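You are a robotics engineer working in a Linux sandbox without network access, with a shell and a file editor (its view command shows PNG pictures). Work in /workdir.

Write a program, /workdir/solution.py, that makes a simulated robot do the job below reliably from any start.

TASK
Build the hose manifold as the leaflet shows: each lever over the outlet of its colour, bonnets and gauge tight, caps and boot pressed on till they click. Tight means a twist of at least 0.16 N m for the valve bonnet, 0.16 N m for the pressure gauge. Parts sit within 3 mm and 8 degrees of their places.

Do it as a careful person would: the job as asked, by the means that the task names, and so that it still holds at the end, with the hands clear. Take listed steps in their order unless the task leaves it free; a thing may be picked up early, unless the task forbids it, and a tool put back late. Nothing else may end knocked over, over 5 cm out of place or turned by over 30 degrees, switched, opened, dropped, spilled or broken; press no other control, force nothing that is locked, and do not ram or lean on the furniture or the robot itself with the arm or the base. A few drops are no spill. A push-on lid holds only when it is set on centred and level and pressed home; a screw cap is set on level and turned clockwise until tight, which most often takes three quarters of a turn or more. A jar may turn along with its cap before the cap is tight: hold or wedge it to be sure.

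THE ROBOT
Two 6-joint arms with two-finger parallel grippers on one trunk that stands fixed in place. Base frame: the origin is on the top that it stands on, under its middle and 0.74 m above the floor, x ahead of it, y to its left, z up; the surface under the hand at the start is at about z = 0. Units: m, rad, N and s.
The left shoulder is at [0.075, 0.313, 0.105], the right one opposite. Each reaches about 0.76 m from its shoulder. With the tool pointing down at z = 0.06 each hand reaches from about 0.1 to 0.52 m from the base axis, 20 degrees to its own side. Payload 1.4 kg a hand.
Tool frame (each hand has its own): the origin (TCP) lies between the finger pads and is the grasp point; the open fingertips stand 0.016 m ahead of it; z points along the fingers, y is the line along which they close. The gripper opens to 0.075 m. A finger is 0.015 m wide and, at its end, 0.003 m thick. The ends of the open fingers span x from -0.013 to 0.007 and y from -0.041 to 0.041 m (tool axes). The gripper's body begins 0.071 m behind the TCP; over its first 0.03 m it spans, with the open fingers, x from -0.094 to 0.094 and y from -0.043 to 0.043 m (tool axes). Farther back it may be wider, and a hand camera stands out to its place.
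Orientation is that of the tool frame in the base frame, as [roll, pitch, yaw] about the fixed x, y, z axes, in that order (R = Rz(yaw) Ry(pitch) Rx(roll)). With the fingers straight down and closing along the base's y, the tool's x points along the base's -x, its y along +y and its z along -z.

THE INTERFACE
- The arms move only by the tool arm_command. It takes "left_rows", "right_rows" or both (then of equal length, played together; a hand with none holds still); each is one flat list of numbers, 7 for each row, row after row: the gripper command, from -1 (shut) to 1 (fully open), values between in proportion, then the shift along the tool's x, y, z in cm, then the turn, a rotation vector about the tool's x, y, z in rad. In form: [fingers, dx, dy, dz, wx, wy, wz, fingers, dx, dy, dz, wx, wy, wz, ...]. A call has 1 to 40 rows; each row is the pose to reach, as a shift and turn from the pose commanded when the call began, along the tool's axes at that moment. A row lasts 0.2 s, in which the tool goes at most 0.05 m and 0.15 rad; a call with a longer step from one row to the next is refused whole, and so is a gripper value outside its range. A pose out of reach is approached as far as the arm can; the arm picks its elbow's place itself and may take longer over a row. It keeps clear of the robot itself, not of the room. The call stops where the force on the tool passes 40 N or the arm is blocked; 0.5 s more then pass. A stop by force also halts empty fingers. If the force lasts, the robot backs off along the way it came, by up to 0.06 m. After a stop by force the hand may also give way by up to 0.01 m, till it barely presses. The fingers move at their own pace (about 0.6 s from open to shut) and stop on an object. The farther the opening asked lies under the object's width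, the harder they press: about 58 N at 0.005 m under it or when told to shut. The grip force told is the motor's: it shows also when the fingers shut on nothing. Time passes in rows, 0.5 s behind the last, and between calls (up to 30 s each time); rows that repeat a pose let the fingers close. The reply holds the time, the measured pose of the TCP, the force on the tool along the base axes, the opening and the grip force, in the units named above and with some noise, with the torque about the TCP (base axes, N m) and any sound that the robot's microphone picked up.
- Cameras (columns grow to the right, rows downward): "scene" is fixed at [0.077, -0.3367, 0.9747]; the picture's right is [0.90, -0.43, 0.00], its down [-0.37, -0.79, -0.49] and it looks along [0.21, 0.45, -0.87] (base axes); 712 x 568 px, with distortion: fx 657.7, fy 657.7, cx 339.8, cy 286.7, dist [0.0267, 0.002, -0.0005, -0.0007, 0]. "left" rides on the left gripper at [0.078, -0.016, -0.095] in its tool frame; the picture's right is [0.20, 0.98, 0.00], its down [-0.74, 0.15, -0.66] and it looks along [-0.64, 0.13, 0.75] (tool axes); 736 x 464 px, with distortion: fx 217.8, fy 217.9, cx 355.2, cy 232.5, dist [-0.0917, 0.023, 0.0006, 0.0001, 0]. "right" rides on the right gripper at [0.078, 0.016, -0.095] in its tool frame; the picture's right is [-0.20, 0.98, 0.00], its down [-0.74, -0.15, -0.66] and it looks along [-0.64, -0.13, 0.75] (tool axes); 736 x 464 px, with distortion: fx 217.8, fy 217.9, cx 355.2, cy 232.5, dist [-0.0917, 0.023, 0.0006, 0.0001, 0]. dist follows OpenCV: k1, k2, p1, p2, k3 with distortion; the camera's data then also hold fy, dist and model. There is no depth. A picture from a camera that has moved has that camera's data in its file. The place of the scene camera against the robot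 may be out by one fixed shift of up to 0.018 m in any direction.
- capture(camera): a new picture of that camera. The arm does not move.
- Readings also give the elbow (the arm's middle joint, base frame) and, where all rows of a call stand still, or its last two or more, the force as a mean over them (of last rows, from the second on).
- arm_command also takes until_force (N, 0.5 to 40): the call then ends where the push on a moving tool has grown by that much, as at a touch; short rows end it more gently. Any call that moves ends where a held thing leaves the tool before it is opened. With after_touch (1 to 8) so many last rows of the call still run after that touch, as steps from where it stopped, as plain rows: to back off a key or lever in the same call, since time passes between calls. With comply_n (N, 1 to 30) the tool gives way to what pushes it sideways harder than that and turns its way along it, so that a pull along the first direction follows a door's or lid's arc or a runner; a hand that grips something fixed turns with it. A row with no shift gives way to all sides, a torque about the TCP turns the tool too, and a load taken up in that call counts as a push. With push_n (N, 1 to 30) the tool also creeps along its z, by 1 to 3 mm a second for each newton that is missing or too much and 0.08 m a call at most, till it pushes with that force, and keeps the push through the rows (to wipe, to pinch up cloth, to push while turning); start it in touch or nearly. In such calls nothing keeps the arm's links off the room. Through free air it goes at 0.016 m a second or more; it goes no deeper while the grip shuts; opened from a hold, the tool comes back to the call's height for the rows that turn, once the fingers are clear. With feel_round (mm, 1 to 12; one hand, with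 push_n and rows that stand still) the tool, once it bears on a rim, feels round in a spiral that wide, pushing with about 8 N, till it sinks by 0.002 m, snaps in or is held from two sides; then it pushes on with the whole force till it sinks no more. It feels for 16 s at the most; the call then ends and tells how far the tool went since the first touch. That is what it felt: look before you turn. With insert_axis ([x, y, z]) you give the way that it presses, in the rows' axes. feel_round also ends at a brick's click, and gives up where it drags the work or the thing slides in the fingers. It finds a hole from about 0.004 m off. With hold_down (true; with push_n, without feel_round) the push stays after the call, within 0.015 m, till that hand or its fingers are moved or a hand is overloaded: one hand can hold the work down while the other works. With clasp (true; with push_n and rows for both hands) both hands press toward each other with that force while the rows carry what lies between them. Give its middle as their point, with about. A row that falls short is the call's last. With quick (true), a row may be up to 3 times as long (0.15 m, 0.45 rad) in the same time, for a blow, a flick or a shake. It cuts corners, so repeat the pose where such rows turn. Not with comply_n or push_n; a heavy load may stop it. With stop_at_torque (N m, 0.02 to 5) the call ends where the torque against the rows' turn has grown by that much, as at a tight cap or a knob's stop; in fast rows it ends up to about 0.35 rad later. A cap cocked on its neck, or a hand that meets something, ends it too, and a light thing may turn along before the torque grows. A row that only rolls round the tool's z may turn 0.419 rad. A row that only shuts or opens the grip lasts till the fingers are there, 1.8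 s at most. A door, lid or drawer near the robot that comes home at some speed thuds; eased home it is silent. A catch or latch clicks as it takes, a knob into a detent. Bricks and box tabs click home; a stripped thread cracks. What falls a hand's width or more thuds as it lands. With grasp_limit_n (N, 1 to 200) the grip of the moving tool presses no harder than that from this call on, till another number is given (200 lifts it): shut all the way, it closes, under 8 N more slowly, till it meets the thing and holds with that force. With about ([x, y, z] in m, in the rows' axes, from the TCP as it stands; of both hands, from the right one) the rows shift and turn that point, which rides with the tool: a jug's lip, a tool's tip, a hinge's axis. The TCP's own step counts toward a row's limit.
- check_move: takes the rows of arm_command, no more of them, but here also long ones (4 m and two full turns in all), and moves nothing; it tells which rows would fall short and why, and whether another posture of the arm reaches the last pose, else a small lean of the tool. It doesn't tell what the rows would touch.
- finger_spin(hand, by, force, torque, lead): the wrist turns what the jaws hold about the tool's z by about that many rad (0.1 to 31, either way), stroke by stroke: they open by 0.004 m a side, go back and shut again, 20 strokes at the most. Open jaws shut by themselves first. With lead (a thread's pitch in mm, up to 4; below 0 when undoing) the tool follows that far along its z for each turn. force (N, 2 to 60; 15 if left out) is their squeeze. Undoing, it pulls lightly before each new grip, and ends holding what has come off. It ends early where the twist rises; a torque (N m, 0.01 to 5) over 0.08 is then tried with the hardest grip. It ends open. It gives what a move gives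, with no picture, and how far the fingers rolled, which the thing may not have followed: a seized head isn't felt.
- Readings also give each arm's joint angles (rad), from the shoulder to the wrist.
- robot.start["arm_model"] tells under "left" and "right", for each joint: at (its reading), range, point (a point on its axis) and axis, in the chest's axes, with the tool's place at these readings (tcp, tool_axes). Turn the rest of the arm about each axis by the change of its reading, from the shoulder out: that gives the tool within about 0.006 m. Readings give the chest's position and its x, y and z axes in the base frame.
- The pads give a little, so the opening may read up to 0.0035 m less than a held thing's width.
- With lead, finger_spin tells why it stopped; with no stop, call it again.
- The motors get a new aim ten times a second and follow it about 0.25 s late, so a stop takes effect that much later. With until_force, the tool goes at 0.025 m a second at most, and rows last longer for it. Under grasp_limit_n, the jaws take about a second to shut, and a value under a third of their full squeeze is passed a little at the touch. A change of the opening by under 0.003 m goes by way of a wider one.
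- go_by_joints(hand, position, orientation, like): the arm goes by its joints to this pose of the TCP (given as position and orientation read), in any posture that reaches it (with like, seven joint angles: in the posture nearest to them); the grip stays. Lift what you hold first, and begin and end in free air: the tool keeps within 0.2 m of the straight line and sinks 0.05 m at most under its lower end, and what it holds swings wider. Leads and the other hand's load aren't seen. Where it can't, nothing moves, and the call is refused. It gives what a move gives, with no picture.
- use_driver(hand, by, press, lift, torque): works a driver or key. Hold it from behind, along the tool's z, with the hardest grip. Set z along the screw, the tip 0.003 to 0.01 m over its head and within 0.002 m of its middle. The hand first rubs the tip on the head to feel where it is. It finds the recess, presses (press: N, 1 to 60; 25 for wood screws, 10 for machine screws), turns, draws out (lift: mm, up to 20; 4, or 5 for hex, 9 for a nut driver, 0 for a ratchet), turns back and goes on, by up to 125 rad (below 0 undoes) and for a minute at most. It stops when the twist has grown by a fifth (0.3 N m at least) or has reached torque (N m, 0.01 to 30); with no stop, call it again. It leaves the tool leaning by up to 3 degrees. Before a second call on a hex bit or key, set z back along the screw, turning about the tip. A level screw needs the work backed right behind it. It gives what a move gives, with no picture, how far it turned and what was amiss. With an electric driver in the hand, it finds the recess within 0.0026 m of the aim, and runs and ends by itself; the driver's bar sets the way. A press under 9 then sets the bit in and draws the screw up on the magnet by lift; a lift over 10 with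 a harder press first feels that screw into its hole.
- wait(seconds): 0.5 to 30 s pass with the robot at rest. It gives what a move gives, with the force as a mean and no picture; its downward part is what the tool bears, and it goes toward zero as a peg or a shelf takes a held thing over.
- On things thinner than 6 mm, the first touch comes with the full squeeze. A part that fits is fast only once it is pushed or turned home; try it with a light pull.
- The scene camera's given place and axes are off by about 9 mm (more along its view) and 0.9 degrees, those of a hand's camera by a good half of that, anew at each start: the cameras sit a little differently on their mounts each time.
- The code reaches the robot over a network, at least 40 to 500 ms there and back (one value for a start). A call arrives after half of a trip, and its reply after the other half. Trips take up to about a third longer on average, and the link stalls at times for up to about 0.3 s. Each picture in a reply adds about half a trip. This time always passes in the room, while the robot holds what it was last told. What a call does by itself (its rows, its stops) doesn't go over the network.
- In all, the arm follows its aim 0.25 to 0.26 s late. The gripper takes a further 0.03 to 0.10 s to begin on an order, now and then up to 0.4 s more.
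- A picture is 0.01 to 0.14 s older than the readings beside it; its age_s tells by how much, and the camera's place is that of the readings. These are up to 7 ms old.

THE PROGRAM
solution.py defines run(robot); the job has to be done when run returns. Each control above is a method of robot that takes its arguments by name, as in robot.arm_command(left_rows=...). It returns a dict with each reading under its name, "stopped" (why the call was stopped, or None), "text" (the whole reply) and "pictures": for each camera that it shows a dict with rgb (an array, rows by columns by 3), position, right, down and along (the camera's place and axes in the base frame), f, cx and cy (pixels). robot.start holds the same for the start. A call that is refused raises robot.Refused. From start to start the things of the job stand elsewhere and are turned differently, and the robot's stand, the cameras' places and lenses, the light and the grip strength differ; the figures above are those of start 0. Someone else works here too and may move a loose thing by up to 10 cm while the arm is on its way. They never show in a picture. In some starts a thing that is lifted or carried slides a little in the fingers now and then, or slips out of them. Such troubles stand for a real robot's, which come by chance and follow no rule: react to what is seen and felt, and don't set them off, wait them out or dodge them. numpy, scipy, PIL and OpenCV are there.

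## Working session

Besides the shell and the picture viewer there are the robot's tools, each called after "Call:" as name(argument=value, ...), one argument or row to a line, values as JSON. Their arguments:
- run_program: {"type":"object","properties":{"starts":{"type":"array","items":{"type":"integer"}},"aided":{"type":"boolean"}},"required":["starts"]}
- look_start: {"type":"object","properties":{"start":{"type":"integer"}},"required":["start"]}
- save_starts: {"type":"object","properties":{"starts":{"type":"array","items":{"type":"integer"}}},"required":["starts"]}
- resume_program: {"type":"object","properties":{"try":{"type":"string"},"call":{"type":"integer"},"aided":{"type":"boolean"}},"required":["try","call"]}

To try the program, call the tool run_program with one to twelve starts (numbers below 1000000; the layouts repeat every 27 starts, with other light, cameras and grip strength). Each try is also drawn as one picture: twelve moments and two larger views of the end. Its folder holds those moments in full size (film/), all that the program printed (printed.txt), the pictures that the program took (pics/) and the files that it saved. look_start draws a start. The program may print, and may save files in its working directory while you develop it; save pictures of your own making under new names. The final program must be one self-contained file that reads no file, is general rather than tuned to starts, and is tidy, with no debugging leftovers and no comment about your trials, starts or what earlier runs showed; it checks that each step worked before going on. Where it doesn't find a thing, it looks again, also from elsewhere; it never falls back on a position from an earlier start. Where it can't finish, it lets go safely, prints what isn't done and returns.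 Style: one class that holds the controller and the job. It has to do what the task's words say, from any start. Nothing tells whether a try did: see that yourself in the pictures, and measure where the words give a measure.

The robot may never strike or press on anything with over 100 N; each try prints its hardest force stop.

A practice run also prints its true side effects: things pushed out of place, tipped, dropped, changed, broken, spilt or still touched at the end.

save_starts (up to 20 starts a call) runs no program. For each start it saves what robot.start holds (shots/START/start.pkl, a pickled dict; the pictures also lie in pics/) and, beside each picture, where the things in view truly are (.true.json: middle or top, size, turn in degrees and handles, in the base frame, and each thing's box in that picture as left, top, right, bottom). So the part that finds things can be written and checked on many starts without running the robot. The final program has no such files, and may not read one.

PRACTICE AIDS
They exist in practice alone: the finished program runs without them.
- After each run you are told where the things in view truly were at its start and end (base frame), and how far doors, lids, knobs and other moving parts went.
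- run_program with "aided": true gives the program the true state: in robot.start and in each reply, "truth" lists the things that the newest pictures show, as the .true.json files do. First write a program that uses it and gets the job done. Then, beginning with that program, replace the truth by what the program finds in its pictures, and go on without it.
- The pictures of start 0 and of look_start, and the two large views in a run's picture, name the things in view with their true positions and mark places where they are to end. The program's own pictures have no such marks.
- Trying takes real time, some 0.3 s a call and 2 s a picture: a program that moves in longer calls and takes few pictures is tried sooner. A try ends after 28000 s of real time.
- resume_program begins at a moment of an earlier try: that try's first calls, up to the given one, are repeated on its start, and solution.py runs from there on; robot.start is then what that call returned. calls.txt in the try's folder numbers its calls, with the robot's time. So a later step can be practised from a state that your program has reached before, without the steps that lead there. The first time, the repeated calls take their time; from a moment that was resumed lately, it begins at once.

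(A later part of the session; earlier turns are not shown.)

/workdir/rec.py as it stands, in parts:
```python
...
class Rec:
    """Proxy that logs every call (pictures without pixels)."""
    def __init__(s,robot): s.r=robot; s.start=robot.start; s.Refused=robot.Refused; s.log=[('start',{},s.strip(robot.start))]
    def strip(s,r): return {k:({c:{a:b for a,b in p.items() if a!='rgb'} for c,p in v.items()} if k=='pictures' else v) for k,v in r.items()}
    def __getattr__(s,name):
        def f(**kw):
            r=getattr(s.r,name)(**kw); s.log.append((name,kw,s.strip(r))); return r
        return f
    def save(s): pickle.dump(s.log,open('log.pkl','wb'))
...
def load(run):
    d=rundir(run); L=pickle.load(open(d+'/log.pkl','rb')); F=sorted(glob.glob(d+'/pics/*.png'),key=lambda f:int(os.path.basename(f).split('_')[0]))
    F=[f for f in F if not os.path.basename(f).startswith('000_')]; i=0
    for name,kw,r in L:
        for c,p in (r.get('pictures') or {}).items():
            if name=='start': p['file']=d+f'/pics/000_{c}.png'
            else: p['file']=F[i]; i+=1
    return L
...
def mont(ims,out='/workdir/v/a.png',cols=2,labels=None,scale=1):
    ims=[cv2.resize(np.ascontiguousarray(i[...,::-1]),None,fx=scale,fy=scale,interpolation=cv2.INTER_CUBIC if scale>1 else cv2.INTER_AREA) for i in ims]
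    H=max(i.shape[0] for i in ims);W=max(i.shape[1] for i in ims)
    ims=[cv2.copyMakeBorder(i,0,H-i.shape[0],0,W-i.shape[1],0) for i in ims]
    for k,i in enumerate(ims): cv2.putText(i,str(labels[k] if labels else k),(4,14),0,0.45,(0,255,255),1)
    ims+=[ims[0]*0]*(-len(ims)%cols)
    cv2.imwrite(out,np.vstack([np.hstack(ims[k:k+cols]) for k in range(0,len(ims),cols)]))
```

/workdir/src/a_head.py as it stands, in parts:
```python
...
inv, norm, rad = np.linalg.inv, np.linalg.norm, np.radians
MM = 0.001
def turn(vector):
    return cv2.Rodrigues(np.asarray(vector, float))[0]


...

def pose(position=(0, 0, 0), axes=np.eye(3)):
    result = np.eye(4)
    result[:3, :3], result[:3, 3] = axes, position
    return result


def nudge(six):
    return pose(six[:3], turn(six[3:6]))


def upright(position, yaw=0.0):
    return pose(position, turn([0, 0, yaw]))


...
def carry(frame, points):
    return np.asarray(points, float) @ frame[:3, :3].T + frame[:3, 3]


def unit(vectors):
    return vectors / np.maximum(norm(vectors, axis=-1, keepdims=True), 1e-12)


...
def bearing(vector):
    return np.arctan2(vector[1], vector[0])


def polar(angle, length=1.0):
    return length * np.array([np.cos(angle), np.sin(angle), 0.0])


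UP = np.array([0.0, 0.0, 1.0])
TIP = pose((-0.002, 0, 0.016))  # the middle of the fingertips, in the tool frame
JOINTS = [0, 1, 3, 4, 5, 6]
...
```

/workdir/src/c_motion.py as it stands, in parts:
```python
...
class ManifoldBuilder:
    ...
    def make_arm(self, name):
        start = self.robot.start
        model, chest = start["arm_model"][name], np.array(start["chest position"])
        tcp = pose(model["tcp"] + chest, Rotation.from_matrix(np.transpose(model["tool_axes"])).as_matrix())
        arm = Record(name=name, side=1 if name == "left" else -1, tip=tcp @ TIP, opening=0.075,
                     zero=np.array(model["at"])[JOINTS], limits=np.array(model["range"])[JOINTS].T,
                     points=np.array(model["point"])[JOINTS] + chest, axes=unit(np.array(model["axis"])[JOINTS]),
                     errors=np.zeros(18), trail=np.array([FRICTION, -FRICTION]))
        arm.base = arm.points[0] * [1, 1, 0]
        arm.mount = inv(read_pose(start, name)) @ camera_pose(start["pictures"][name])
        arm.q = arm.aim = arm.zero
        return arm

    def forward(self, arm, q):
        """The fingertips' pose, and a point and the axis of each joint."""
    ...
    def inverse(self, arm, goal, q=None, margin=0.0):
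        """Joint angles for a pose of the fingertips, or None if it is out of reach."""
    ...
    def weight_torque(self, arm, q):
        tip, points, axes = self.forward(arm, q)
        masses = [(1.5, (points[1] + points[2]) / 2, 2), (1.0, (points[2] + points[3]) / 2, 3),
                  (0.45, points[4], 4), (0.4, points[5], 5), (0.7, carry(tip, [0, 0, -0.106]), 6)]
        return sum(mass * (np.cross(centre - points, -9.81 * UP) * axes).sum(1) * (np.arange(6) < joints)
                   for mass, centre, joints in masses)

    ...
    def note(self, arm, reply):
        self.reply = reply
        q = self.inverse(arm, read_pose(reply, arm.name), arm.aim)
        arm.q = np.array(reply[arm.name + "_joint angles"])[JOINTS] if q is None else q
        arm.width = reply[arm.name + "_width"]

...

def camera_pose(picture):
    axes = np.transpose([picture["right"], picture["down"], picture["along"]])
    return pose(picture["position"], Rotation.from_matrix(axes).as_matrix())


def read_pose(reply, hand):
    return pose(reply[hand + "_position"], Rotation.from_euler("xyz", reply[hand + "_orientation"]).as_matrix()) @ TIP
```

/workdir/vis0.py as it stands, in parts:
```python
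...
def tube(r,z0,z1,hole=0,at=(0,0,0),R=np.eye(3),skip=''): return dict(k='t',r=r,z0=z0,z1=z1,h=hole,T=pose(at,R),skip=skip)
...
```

View /workdir/v/a.png

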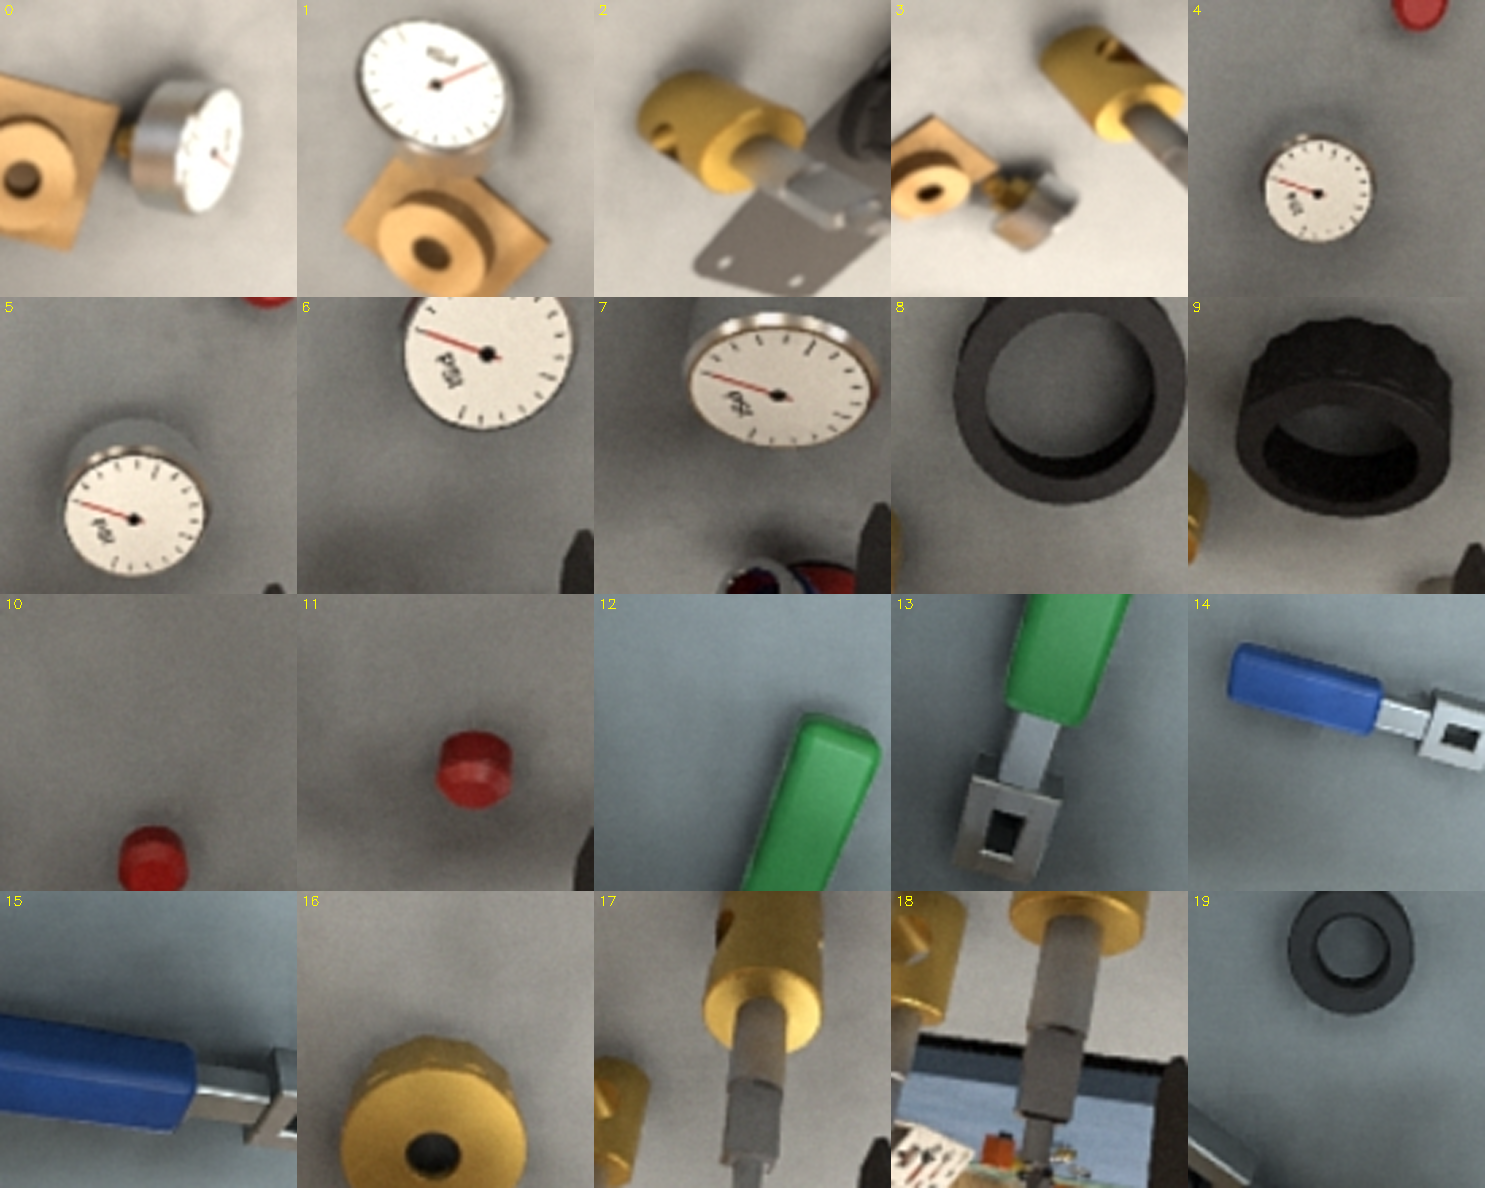

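```bash
cd /workdir; cat > src/b_shapes.py <<'EOF'

# ------------------------------------------------------------------ shapes (lengths in mm)

PLAIN, RED, BRASS, GREEN, BLUE, BLACK, WHITE, STEEL = range(8)
ALONG_X, ALONG_Y = turn([0, np.pi / 2, 0]), turn([-np.pi / 2, 0, 0])


def solid(half, low, high, colour, hole=None, at=(0, 0, 0), axes=np.eye(3), edges="TBStb"):
    """A cylinder (half is a radius) or a block (half is a pair). Its edges are those at the Top, Bottom
    and Sides, and at the top and bottom of its hole."""
    return Record(round=np.isscalar(half), half=np.array(half) * MM, low=low * MM, high=high * MM, colour=colour,
                  hole=None if hole is None else np.array(hole) * MM, frame=pose(np.array(at) * MM, axes), edges=edges)


def placed(solids, frame):
    return [Record(**{**vars(s), "frame": frame @ s.frame}) for s in solids]


def lever_shape(colour):
    return [solid((13, 11.5), 0, 16, STEEL, (6.7, 4.3), edges="TBSt"),
            solid((11, 6), 3, 11, STEEL, at=(24, 0, 0), edges="T"),
            solid((26.5, 9.5), 1, 12, colour, at=(61.5, 0, 0))]


SHAPES = {
    "plug": [solid(16, 0, 48, BRASS), solid(7, 48, 74.5, STEEL), solid((6, 4.2), 74.5, 95, STEEL),
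             solid(3.3, 95, 104, STEEL)],
    "ring": [solid(16, 0, 14, WHITE, 7.5)],
    "bonnet": [solid(25.3, 0, 21.4, BRASS, 7.5, edges="TBSt")],
    "gauge": [solid(20, 16, 38, STEEL, edges="BS"), solid(19, 37, 38.2, WHITE, edges="T"), solid(6, 0, 16, BRASS)],
    "boot": [solid(27, 0, 20, BLACK, 19.5, edges="TBSt")],
    "collar": [solid(13.5, 0, 9, BLACK, 7.7)],
    "green lever": lever_shape(GREEN), "yellow lever": lever_shape(BRASS), "blue lever": lever_shape(BLUE),
    "cap": [solid(9.5, 0, 12, RED)],
    "stand": [solid((30, 30), 0, 5, BRASS, edges="T"), solid(20, 5, 19, BRASS, 7.4, edges="TBSt")],
    "seat": [solid(20.5, 62, 71.6, BRASS, 17, edges="TSt"), solid(26, 5, 58, RED, 17, edges="")],
    "port": [solid(12, 70, 79, BRASS, 6.3, edges="TSt")],
}


def chord(is_round, half, start, direction):
    """Where rays enter and leave an endless cylinder or square tube."""
    start, direction = start[:2], np.where(abs(direction[:, :2]) < 1e-9, 1e-9, direction[:, :2])
    if is_round:
        a, b = (direction ** 2).sum(1), direction @ start
        root = np.sqrt(np.maximum(b * b - a * (start @ start - half * half), 0))
        return (-b - root) / a, (-b + root) / a
    one, other = (-half - start) / direction, (half - start) / direction
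    return np.minimum(one, other).max(1), np.maximum(one, other).min(1)


def cast(solids, eye, rays):
    """How far each ray goes, in lengths of itself, and the colour that it meets."""
    reach, colour = np.full(len(rays), np.inf), np.full(len(rays), -1)
    for s in solids:
        start, direction = (eye - s.frame[:3, 3]) @ s.frame[:3, :3], rays @ s.frame[:3, :3]
        slope = np.where(abs(direction[:, 2]) < 1e-9, 1e-9, direction[:, 2])
        one, other = (s.low + 1e-4 - start[2]) / slope, (s.high - 1e-4 - start[2]) / slope
        enter, leave = chord(s.round, s.half - 1e-4, start, direction)
        enter, leave = np.maximum(enter, np.minimum(one, other)), np.minimum(leave, np.maximum(one, other))
        inside = np.zeros(len(rays), bool)
        if s.hole is not None:
            hole_in, hole_out = chord(s.round, s.hole + 1e-4, start, direction)
            inside = (hole_in < enter) & (enter < hole_out)
            enter = np.where(inside, hole_out, enter)
        hit = (enter < leave) & (enter > 0) & (enter < reach)
        reach[hit], colour[hit] = enter[hit], np.where(inside, STEEL, s.colour)[hit]
    return reach, colour


def edges_of(solids, eye, step):
    """Points on the edges and outlines of solids, and the direction of the edge at each."""
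    all_points, all_directions = [], []
    for s in solids:
        seen_from, points, directions, lines = carry(inv(s.frame), eye), [], [], []
        for half, z, name in ((s.half, s.high, "T"), (s.half, s.low, "B"), (s.hole, s.high, "t"), (s.hole, s.low, "b")):
            if half is None or name not in s.edges:
                continue
            if s.round:
                angles = np.linspace(0, 2 * np.pi, max(12, int(2 * np.pi * half / step)), endpoint=False)
                points.append(np.c_[half * np.cos(angles), half * np.sin(angles), z + 0 * angles])
                directions.append(np.c_[-np.sin(angles), np.cos(angles), 0 * angles])
            else:
                corners = [(*(half * sign), z) for sign in ((1, 1), (-1, 1), (-1, -1), (1, -1))]
                lines += [(corners[i - 1], corners[i]) for i in range(4)]
        if "S" in s.edges:
            feet = [] if s.round else [s.half * (i, j) for i in (1, -1) for j in (1, -1)]
            if s.round and norm(seen_from[:2]) > 1.05 * s.half:
                spread = np.arccos(s.half / norm(seen_from[:2]))
                feet = [polar(bearing(seen_from) + side * spread, s.half)[:2] for side in (1, -1)]
            lines += [((*foot, s.low), (*foot, s.high)) for foot in feet]
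        for first, last in np.array(lines):
            count = max(2, int(norm(last - first) / step))
            points.append(first + (last - first) * (np.arange(count)[:, None] + 0.5) / count)
            directions.append(np.tile(unit(last - first), (count, 1)))
        if points:
            all_points.append(carry(s.frame, np.vstack(points)))
            all_directions.append(np.vstack(directions) @ s.frame[:3, :3].T)
    return np.vstack(all_points), np.vstack(all_directions)


# ------------------------------------------------------------------ pictures


def camera_pose(picture):
    axes = np.transpose([picture["right"], picture["down"], picture["along"]])
    return pose(picture["position"], Rotation.from_matrix(axes).as_matrix())


def read_pose(reply, hand):
    return pose(reply[hand + "_position"], Rotation.from_euler("xyz", reply[hand + "_orientation"]).as_matrix()) @ TIP


def to_pixels(view, points):
    """Where points, given in the camera's frame, show in the picture."""
    depth = np.maximum(points[..., 2], 1e-3)
    x, y = points[..., 0] / depth, points[..., 1] / depth
    k1, k2, p1, p2, k3 = view.distortion
    r = x * x + y * y
    gain = 1 + r * (k1 + r * (k2 + r * k3))
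    return np.stack([x * gain + 2 * p1 * x * y + p2 * (r + 2 * x * x),
                     y * gain + p1 * (r + 2 * y * y) + 2 * p2 * x * y], -1) * view.focal + view.centre


def project(view, points):
    return to_pixels(view, carry(inv(view.pose), points))


def rays_of(view, pixels):
    """The directions, in the base frame, in which pixels look."""
    seen = (np.reshape(pixels, (-1, 2)) - view.centre) / view.focal
    flat = np.c_[seen, np.ones(len(seen))]
    for _ in range(8):
        flat[:, :2] += seen - (to_pixels(view, flat) - view.centre) / view.focal
    return unit(flat @ view.pose[:3, :3].T)


def on_level(view, pixels, height):
    rays, eye = rays_of(view, pixels), view.pose[:3, 3]
    return eye + rays * ((height - eye[2]) / np.minimum(rays[:, 2], -1e-3))[:, None]


def value_at(image, pixels):
    height, width = image.shape[:2]
    return image[np.clip(np.round(pixels[..., 1]), 0, height - 1).astype(int),
                 np.clip(np.round(pixels[..., 0]), 0, width - 1).astype(int)]


def colours_of(image, grey):
    """Names the colour of each pixel; grey is the colour of the table."""
    hue, saturation, value = cv2.split(cv2.cvtColor((image * (grey.mean() / grey)).astype(np.float32), cv2.COLOR_RGB2HSV))
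    light = image.mean(2)
    small = cv2.resize(light.astype(np.uint8), None, fx=0.25, fy=0.25, interpolation=cv2.INTER_AREA)
    around = cv2.resize(cv2.medianBlur(small, 27), light.shape[::-1]).astype(np.float32)
    colours = np.zeros(light.shape, np.uint8)
    colours[(light > np.minimum(1.1 * around + 3, (around + 255) / 2)) & (saturation < 0.25)] = WHITE
    colours[light < 0.6 * around] = BLACK
    strong = (saturation > 0.3) & (saturation * value > 16)
    for colour, low, high in ((BRASS, 21, 66), (GREEN, 85, 175), (BLUE, 195, 250)):
        colours[strong & (hue > low) & (hue < high)] = colour
    colours[strong & (saturation > 0.42) & ((hue < 21) | (hue > 340))] = RED
    return colours


def outline(view, solids, frame, blockers=()):
    """The visible edges of solids at frame: their points (in that frame), pixels and normals in the picture."""
    eye = carry(inv(frame), view.pose[:3, 3])
    points, directions = edges_of(solids, eye, norm(eye - solids[0].frame[:3, 3] - UP * solids[0].high) / 150)
    to_camera = inv(view.pose) @ frame
    pixels = to_pixels(view, carry(to_camera, points))
    along = unit(to_pixels(view, carry(to_camera, points + 1e-4 * directions)) - pixels)
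    shows = value_at(view.open, pixels) & (carry(to_camera, points)[:, 2] > 0.02)
    shows &= cast([*solids, *placed(blockers, inv(frame))], eye, points - eye)[0] > 0.999
    return points[shows], pixels[shows], along[shows][:, ::-1] * [1, -1]


def nearest_edges(view, pixels, normals, window):
    """How far along each normal the picture has an edge, and how distinct that edge is (0 to 1)."""
    steps = np.arange(-window - 1.5, window + 1.51, 0.5)
    where = (pixels[:, None] + normals[:, None] * steps[:, None]).astype(np.float32)
    profile = cv2.remap(view.image, where[..., 0], where[..., 1], cv2.INTER_LINEAR, borderMode=cv2.BORDER_REPLICATE)
    slope, steps = norm(profile[:, 2:] - profile[:, :-2], axis=2), steps[1:-1]
    peaks = (slope[:, 1:-1] >= slope[:, :-2]) & (slope[:, 1:-1] > slope[:, 2:])
    best = (peaks * np.sqrt(slope[:, 1:-1]) * np.exp(-0.5 * (steps[1:-1] / window) ** 2)).argmax(1) + 1
    before, peak, after = (slope[np.arange(len(pixels)), best + i] for i in (-1, 0, 1))
    offset = steps[best] + np.clip(0.25 * (before - after) / np.minimum(before - 2 * peak + after, -1e-6), -0.5, 0.5)
    return offset, peaks.any(1) * np.clip((peak - 3) / 12, 0, 1)


def best_shift(view, pixels, normals, window):
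    """The shift in the picture that lays most of an outline onto edges."""
    steps = np.arange(-window, window + 1)
    shifts = np.stack(np.meshgrid(steps, steps), -1).reshape(-1, 2)
    where = pixels[:, None] + shifts
    right, down = value_at(view.slopes[0], where), value_at(view.slopes[1], where)
    across = norm(right * normals[:, None, :1] + down * normals[:, None, 1:], axis=2)
    along = norm(right * normals[:, None, 1:] - down * normals[:, None, :1], axis=2)
    scores = np.clip((across - along) / (across + 6), 0, 1).mean(0)
    return shifts[(scores * (1 - 0.15 * (norm(shifts, axis=1) / window) ** 2)).argmax()]


def fit(view, solids, frame, spread, search=0, blockers=(), pivot=(0, 0, 0)):
    """Lays solids onto the edges in a picture, starting from frame.

    spread tells how far the frame may be off: shifts and turns about pivot, along the base's axes.
    Returns the new frame and the share of the outline that lies on edges."""
    spread, state, anchor = np.array(spread, float) + 1e-7, np.zeros(6), carry(frame, pivot)

    def frame_at(six):
        return pose(anchor + six[:3], turn(six[3:])) @ pose(-anchor) @ frame

    for window in ((0,) if search else ()) + (3, 2, 1.5, 1.5):
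        points, pixels, normals = outline(view, solids, frame_at(state), blockers)
        if len(points) < 12:
            return frame, 0.0
        if window:
            offsets, weights = nearest_edges(view, pixels, normals, window)
        else:
            offsets, weights = normals @ best_shift(view, pixels, normals, search), np.ones(len(points))
        jacobian = np.transpose([((project(view, carry(frame_at(state + 1e-5 * e), points)) - pixels) * normals).sum(1)
                                 for e in np.eye(6)]) / 1e-5
        weights = weights * min(1, 80 / len(points))
        step = np.zeros(6)
        for scale in (window + 1, window / 2 + 0.1, window / 3 + 0.1):
            robust = weights / (1 + ((offsets - jacobian @ step) / scale) ** 2)
            step = np.linalg.solve(jacobian.T @ (jacobian * robust[:, None]) + np.diag(spread ** -2),
                                   jacobian.T @ (offsets * robust) - state / spread ** 2)
        state = state + step
    on_edges = (abs(offsets - jacobian @ step) < 0.8) * weights / min(1, 80 / len(points))
    return frame_at(state), on_edges.mean()


def colour_match(view, solids, frame, blockers=()):
    """How well the colours in the picture are those of solids at frame (0 to 1), and the share that is in view."""
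    solids = placed(solids, frame)
    corners = project(view, edges_of(solids, view.pose[:3, 3], 0.008)[0])
    low, high = corners.min(0), corners.max(0)
    low, high = low - 0.12 * (high - low) - 2, high + 0.12 * (high - low) + 2
    pixels = np.stack(np.meshgrid(*np.linspace(low, high, 28).T), -1).reshape(-1, 2)
    rays, eye = rays_of(view, pixels), view.pose[:3, 3]
    reach, expected = cast(solids, eye, rays)
    shows = value_at(view.open, pixels) & (cast(blockers, eye, rays)[0] >= reach)
    seen, main = value_at(view.colours, pixels), next(s.colour for s in solids if s.colour != STEEL)
    inside, outside = shows & (expected == main), shows & (expected < 0)
    if inside.sum() < 10 or outside.sum() < 10:
        return 0.0, 0.0
    return (seen[inside] == main).mean() - (seen[outside] == main).mean(), shows[expected >= 0].mean()
EOF
python3 - <<'EOF'
s=open('/workdir/src/c_motion.py').read()
s=s[:s.index('\n\ndef camera_pose')]
open('/workdir/src/c_motion.py','w').write(s)
EOF
cat > src/d_see.py <<'EOF'

    # ---------------------------------------------------------------- seeing

    def camera_at(self, arm, q, errors):
        bend = errors[:6] + errors[12:] * self.weight_torque(arm, q)
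        return self.forward(arm, q + bend)[0] @ arm.mount @ nudge(errors[6:12])

    def look(self, arm):
        picture = self.robot.capture(camera=arm.name)["pictures"][arm.name]
        q = self.inverse(arm, camera_pose(picture) @ inv(arm.mount), arm.q)
        arm.q = arm.q if q is None else q
        image = cv2.GaussianBlur(np.asarray(picture["rgb"], np.float32), (0, 0), 0.6)
        view = Record(arm=arm, q=arm.q, pose=self.camera_at(arm, arm.q, arm.errors), image=image,
                      focal=np.array([picture["f"], picture["fy"]]), centre=np.array([picture["cx"], picture["cy"]]),
                      distortion=picture["dist"], slopes=[cv2.Sobel(image, -1, *d) / 8 for d in ((1, 0), (0, 1))])
        shown = np.zeros(image.shape[:2], np.uint8)
        shown[3:350, 3:-3] = 1
        for side in (1, -1):
            finger = [(x, side * (arm.width / 2 + y), z) for x, y, z in FINGER * MM]
            pixels = to_pixels(view, carry(inv(arm.mount @ nudge(arm.errors[6:12])), finger))
            hull = cv2.convexHull(np.round(pixels).astype(np.int32))
            cv2.fillConvexPoly(shown, hull, 0)
            cv2.polylines(shown, [hull], True, 0, 4 if arm.errors.any() else 16)
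        view.open = shown > 0
        if arm.grey is None:
            arm.grey = self.table_colour(view)
        view.colours = colours_of(image, arm.grey)
        return view

    def table_colour(self, view):
        spots = np.stack(np.meshgrid(np.arange(0.15, 0.56, 0.01), np.arange(-0.2, 0.6, 0.01), [0]), -1).reshape(-1, 3)
        spots = spots[carry(inv(view.pose), spots)[:, 2] > 0.1]
        pixels = project(view, spots)
        colours = value_at(view.image, pixels[value_at(view.open, pixels)])
        colours = colours[(colours.max(1) < 245) & (colours.min(1) > 40)]
        return np.median(colours / colours.mean(1, keepdims=True), axis=0)

    def spot(self, view, kinds, slack, near=None):
        """All things of these kinds that a picture shows, standing or (levers) lying on the table."""
        eye, found = view.pose[:3, 3], []
        for kind in kinds:
            solids = SHAPES[kind]
            main = next(s for s in solids if s.colour != STEEL)
            middle = main.frame[:3, 3] + UP * (main.high if main.colour == WHITE else (main.low + main.high) / 2)
            mask = ((view.colours == main.colour) & view.open).astype(np.uint8)
            contours = cv2.findContours(mask, cv2.RETR_EXTERNAL, cv2.CHAIN_APPROX_NONE)[0]
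            for contour in (cv2.convexHull(c) for c in contours if len(c) > 14):
                moments = cv2.moments(contour)
                if moments["m00"] < 20:
                    continue
                place = on_level(view, np.array([moments["m10"], moments["m01"]]) / moments["m00"], middle[2])[0]
                if norm(place - eye) > 0.56 or (near is not None and norm((place - near)[:2]) > 0.16):
                    continue
                headings = [0.0]
                if kind == "stand":
                    headings = rad([0, 22, 45, 67])
                elif main.frame[0, 3]:
                    corners = on_level(view, contour[:, 0], middle[2])[:, :2]
                    headings = bearing(np.linalg.svd(corners - corners.mean(0))[2][0]) + np.array([0, np.pi])
                fits = []
                for heading in headings:
                    frame = upright(place, heading) @ pose(-middle)
                    model = project(view, edges_of(placed([main], frame), eye, 0.005)[0]).astype(np.float32)
                    if not 0.45 < moments["m00"] / max(cv2.contourArea(cv2.convexHull(model)), 1) < 1.7:
                        continue
                    fits.append(self.sight(view, kind, frame, slack))
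                found += sorted((f for f in fits if f), key=lambda f: -f.score)[:1]
        return found

    def sight(self, view, kind, frame, slack, search=3):
        """Fits one thing near frame; None if it isn't there."""
        solids, turns = SHAPES[kind], 0.3 * (not all(s.round for s in SHAPES[kind][:1]))
        solids = solids[:2] if kind == "plug" else solids
        frame, edges = fit(view, solids, frame, [0.01, 0.01, slack, 3 * slack, 3 * slack, turns], search)
        if edges < 0.3:
            return None
        colour, shown = colour_match(view, solids, frame)
        if colour < 0.3 or shown < 0.7:
            return None
        return Record(kind=kind, view=view, frame=frame, score=edges * min(colour + 0.25, 1), edges=edges, colour=colour)
EOF
cat >> src/a_head.py <<'EOF'
FINGER = np.array([(7, 0, 0), (-8, 0, 0), (7, 3, 0), (-8, 3, 0), (7, 0, -81), (7, 6, -81), (-92, 0, -81), (-92, 6, -81)])
EOF
sed -i 's/errors=np.zeros(18), trail/errors=np.zeros(18), grey=None, width=start[name + "_width"], trail/' src/c_motion.py
cat > mk.sh <<'EOF'
cd /workdir; cat src/[a-z]_*.py > main.py
EOF
cat > off.py <<'EOF'
from main import *
from rec import *
class Fake:
    def __init__(s,L): s.L=L; s.start=L[0][2]; s.i=0
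    def capture(s,camera): r=s.L[s.i][2]; pixels(r['pictures'][camera]); return r
def builder(run):
    L=load(run); b=ManifoldBuilder(Fake(L)); b.L=L; return b
def view(b,i):
    name,kw,r=b.L[i]; a=b.left if kw['camera']=='left' else b.right
    m=next(x[2] for x in b.L[i::-1] if 'left_width' in x[2]); a.aim=np.array(m[a.name+'_joint angles'])[JOINTS]; b.note(a,m)
    b.robot.i=i; v=b.look(a); v.i=i; v.truth=r.get('truth'); return v
def caps(b): return [i for i,x in enumerate(b.L) if x[0]=='capture']
def draw(v,items,sc=1,roi=None,mask=False):
    im=v.image.copy()
    if mask: im[~v.open]=im[~v.open]*0.5+[0,60,60]
    if roi is not None:
        x,y,w,h=[int(k) for k in roi]; x=int(np.clip(x,0,736-w));y=int(np.clip(y,0,464-h)); im=im[y:y+h,x:x+w]
    else: x=y=0
    im=cv2.resize(im,None,fx=sc,fy=sc,interpolation=cv2.INTER_CUBIC).clip(0,255).astype(np.uint8)
    for it in items:
        px=outline(v,it[0],it[1],it[3] if len(it)>3 else ())[1]
        for p in px: cv2.circle(im,tuple(int(k) for k in np.round(((p-[x,y]+.5)*sc-.5)*16)),8,(255,0,255) if len(it)<4 else (0,255,255),-1,cv2.LINE_AA,4)
        if len(it)>2 and it[2] and len(px): cv2.putText(im,it[2],tuple(int(k) for k in ((px.max(0)-[x,y])*sc)),0,0.4,(0,0,255),1)
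    return im
PAL=np.array([(128,128,128),(255,0,0),(220,170,0),(0,200,0),(0,0,255),(0,0,0),(255,255,255)],np.uint8)
EOF
sh mk.sh; cat > t1.py <<'EOF'
from off import *
b=builder(sys.argv[1]); C=caps(b); view(b,C[15]); view(b,C[2]); ims=[]
for k in eval(sys.argv[2]):
    v=view(b,C[k]); t=time.time(); F=b.spot(v,SHAPES,0.012); print(k,round(time.time()-t,2),v.arm.grey,len(F))
    ims+=[draw(v,[(SHAPES[f.kind],f.frame,f'{f.kind[:3]}{f.edges*10:.0f}{f.colour*10:.0f}') for f in F],mask=True)[:350],PAL[v.colours][:350]]
mont(ims)
EOF
python3 t1.py 12.7 '[2,13,15,20]'
```

```text
2 0.83 [1.0993 0.9964 0.9035] 23
13 1.32 [1.0524 1.0078 0.9394] 25
15 1.23 [1.0524 1.0078 0.9394] 31
20 0.92 [1.0524 1.0078 0.9394] 32
```

View /workdir/v/a.png

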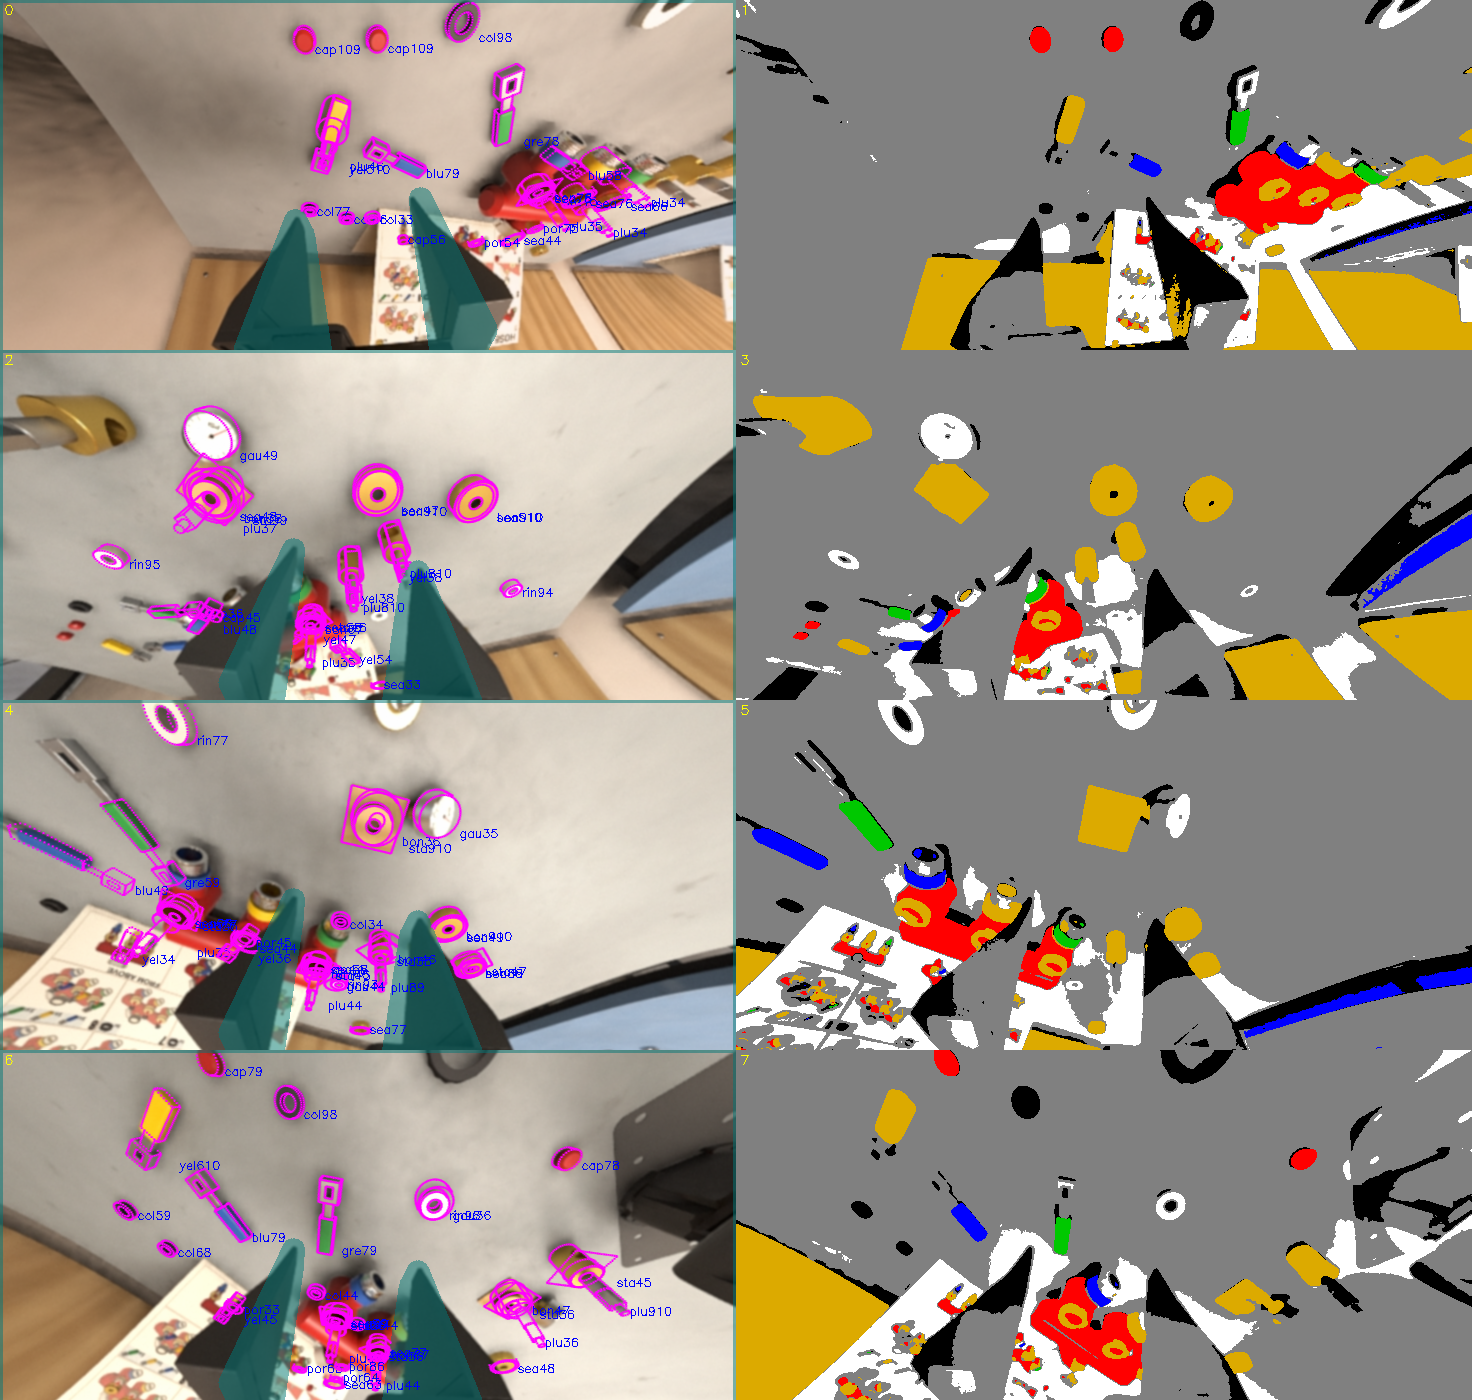

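```bash
cd /workdir; cat > t2.py <<'EOF'
from off import *
out={}; ims=[]
for h in ('left','right'):
    A=[];acc=[]
    for n in range(31):
        s=pickle.load(open(f'shots/{n}/start.pkl','rb')); im=np.asarray(s['pictures'][h]['rgb'],np.float32); g=cv2.GaussianBlur(im.mean(2),(0,0),.6)
        row=[]
        for x,y in (((302,201),(421,222)) if h=='left' else ((289,219),(415,197))):
            w=g[y-25:y+30,x-25:x+25]; dark=np.percentile(w,8); light=np.median(w[:15]); 
            if light<dark+40: row+=[np.nan]*2; continue
            big=cv2.resize(w,None,fx=4,fy=4,interpolation=cv2.INTER_CUBIC); k,l=cv2.connectedComponents((big<(dark+light)/2).astype(np.uint8))
            c=np.bincount(l[-1][l[-1]>0]).argmax() if l[-1].any() else -1; Y,X=np.nonzero(l==c)
            if not len(Y) or Y.min()==0: row+=[np.nan]*2; continue
            m=Y<Y.min()+10; row+=[(X[m].mean()+.5)/4-.5+x-25,(Y.min())/4-.5+y-25]
        A.append(row)
        if n in (0,1,2,3,4): ims.append(im[175:255,270:450].astype(np.uint8))
    A=np.array(A); ok=np.isfinite(A).all(1); A=A[ok]; d=A[:,2:]-A[:,:2]; L=norm(d,axis=1); ok=abs(L-np.median(L))<12; A=A[ok]
    print(h,len(A),A.mean(0),A.std(0),'len',L[ok].mean(),L[ok].std(),'ang',np.degrees(np.arctan2(d[ok,1],d[ok,0])).std())
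    b=ManifoldBuilder(Record(start=s)); a=b.left if h=='left' else b.right; p=s['pictures'][h]
    v=Record(pose=a.mount,focal=np.array([p['f'],p['fy']]),centre=np.array([p['cx'],p['cy']]),distortion=p['dist'])
    r=rays_of(v,A.mean(0)); e=a.mount[:3,3]
    for z in (0,-.002): print(z,((e+r*((z-e[2])/r[:,2])[:,None])*1000).round(1).tolist())
mont(ims[:3]+ims[5:8],cols=3,scale=2.6)
EOF
python3 t2.py
```

```text
left 12 [294.4597 194.8333 418.2174 215.4167] [4.9607 2.8013 3.1944 4.3974] len 125.49567598829964 4.734995519918039 ang 1.3947745287144537
0 [[8.4, -38.2, -0.0], [9.1, 39.0, -0.0]]
-0.002 [[9.7, -37.8, -2.0], [10.4, 37.9, -2.0]]
right 24 [294.0878 213.2396 419.6931 191.3333] [5.3067 4.173  4.7107 5.1799] len 127.51445860961725 5.457073806710845 ang 0.8219329723518489
0 [[10.2, -38.3, -0.0], [10.4, 39.4, 0.0]]
-0.002 [[11.5, -37.3, -2.0], [11.6, 39.0, -2.0]]
```

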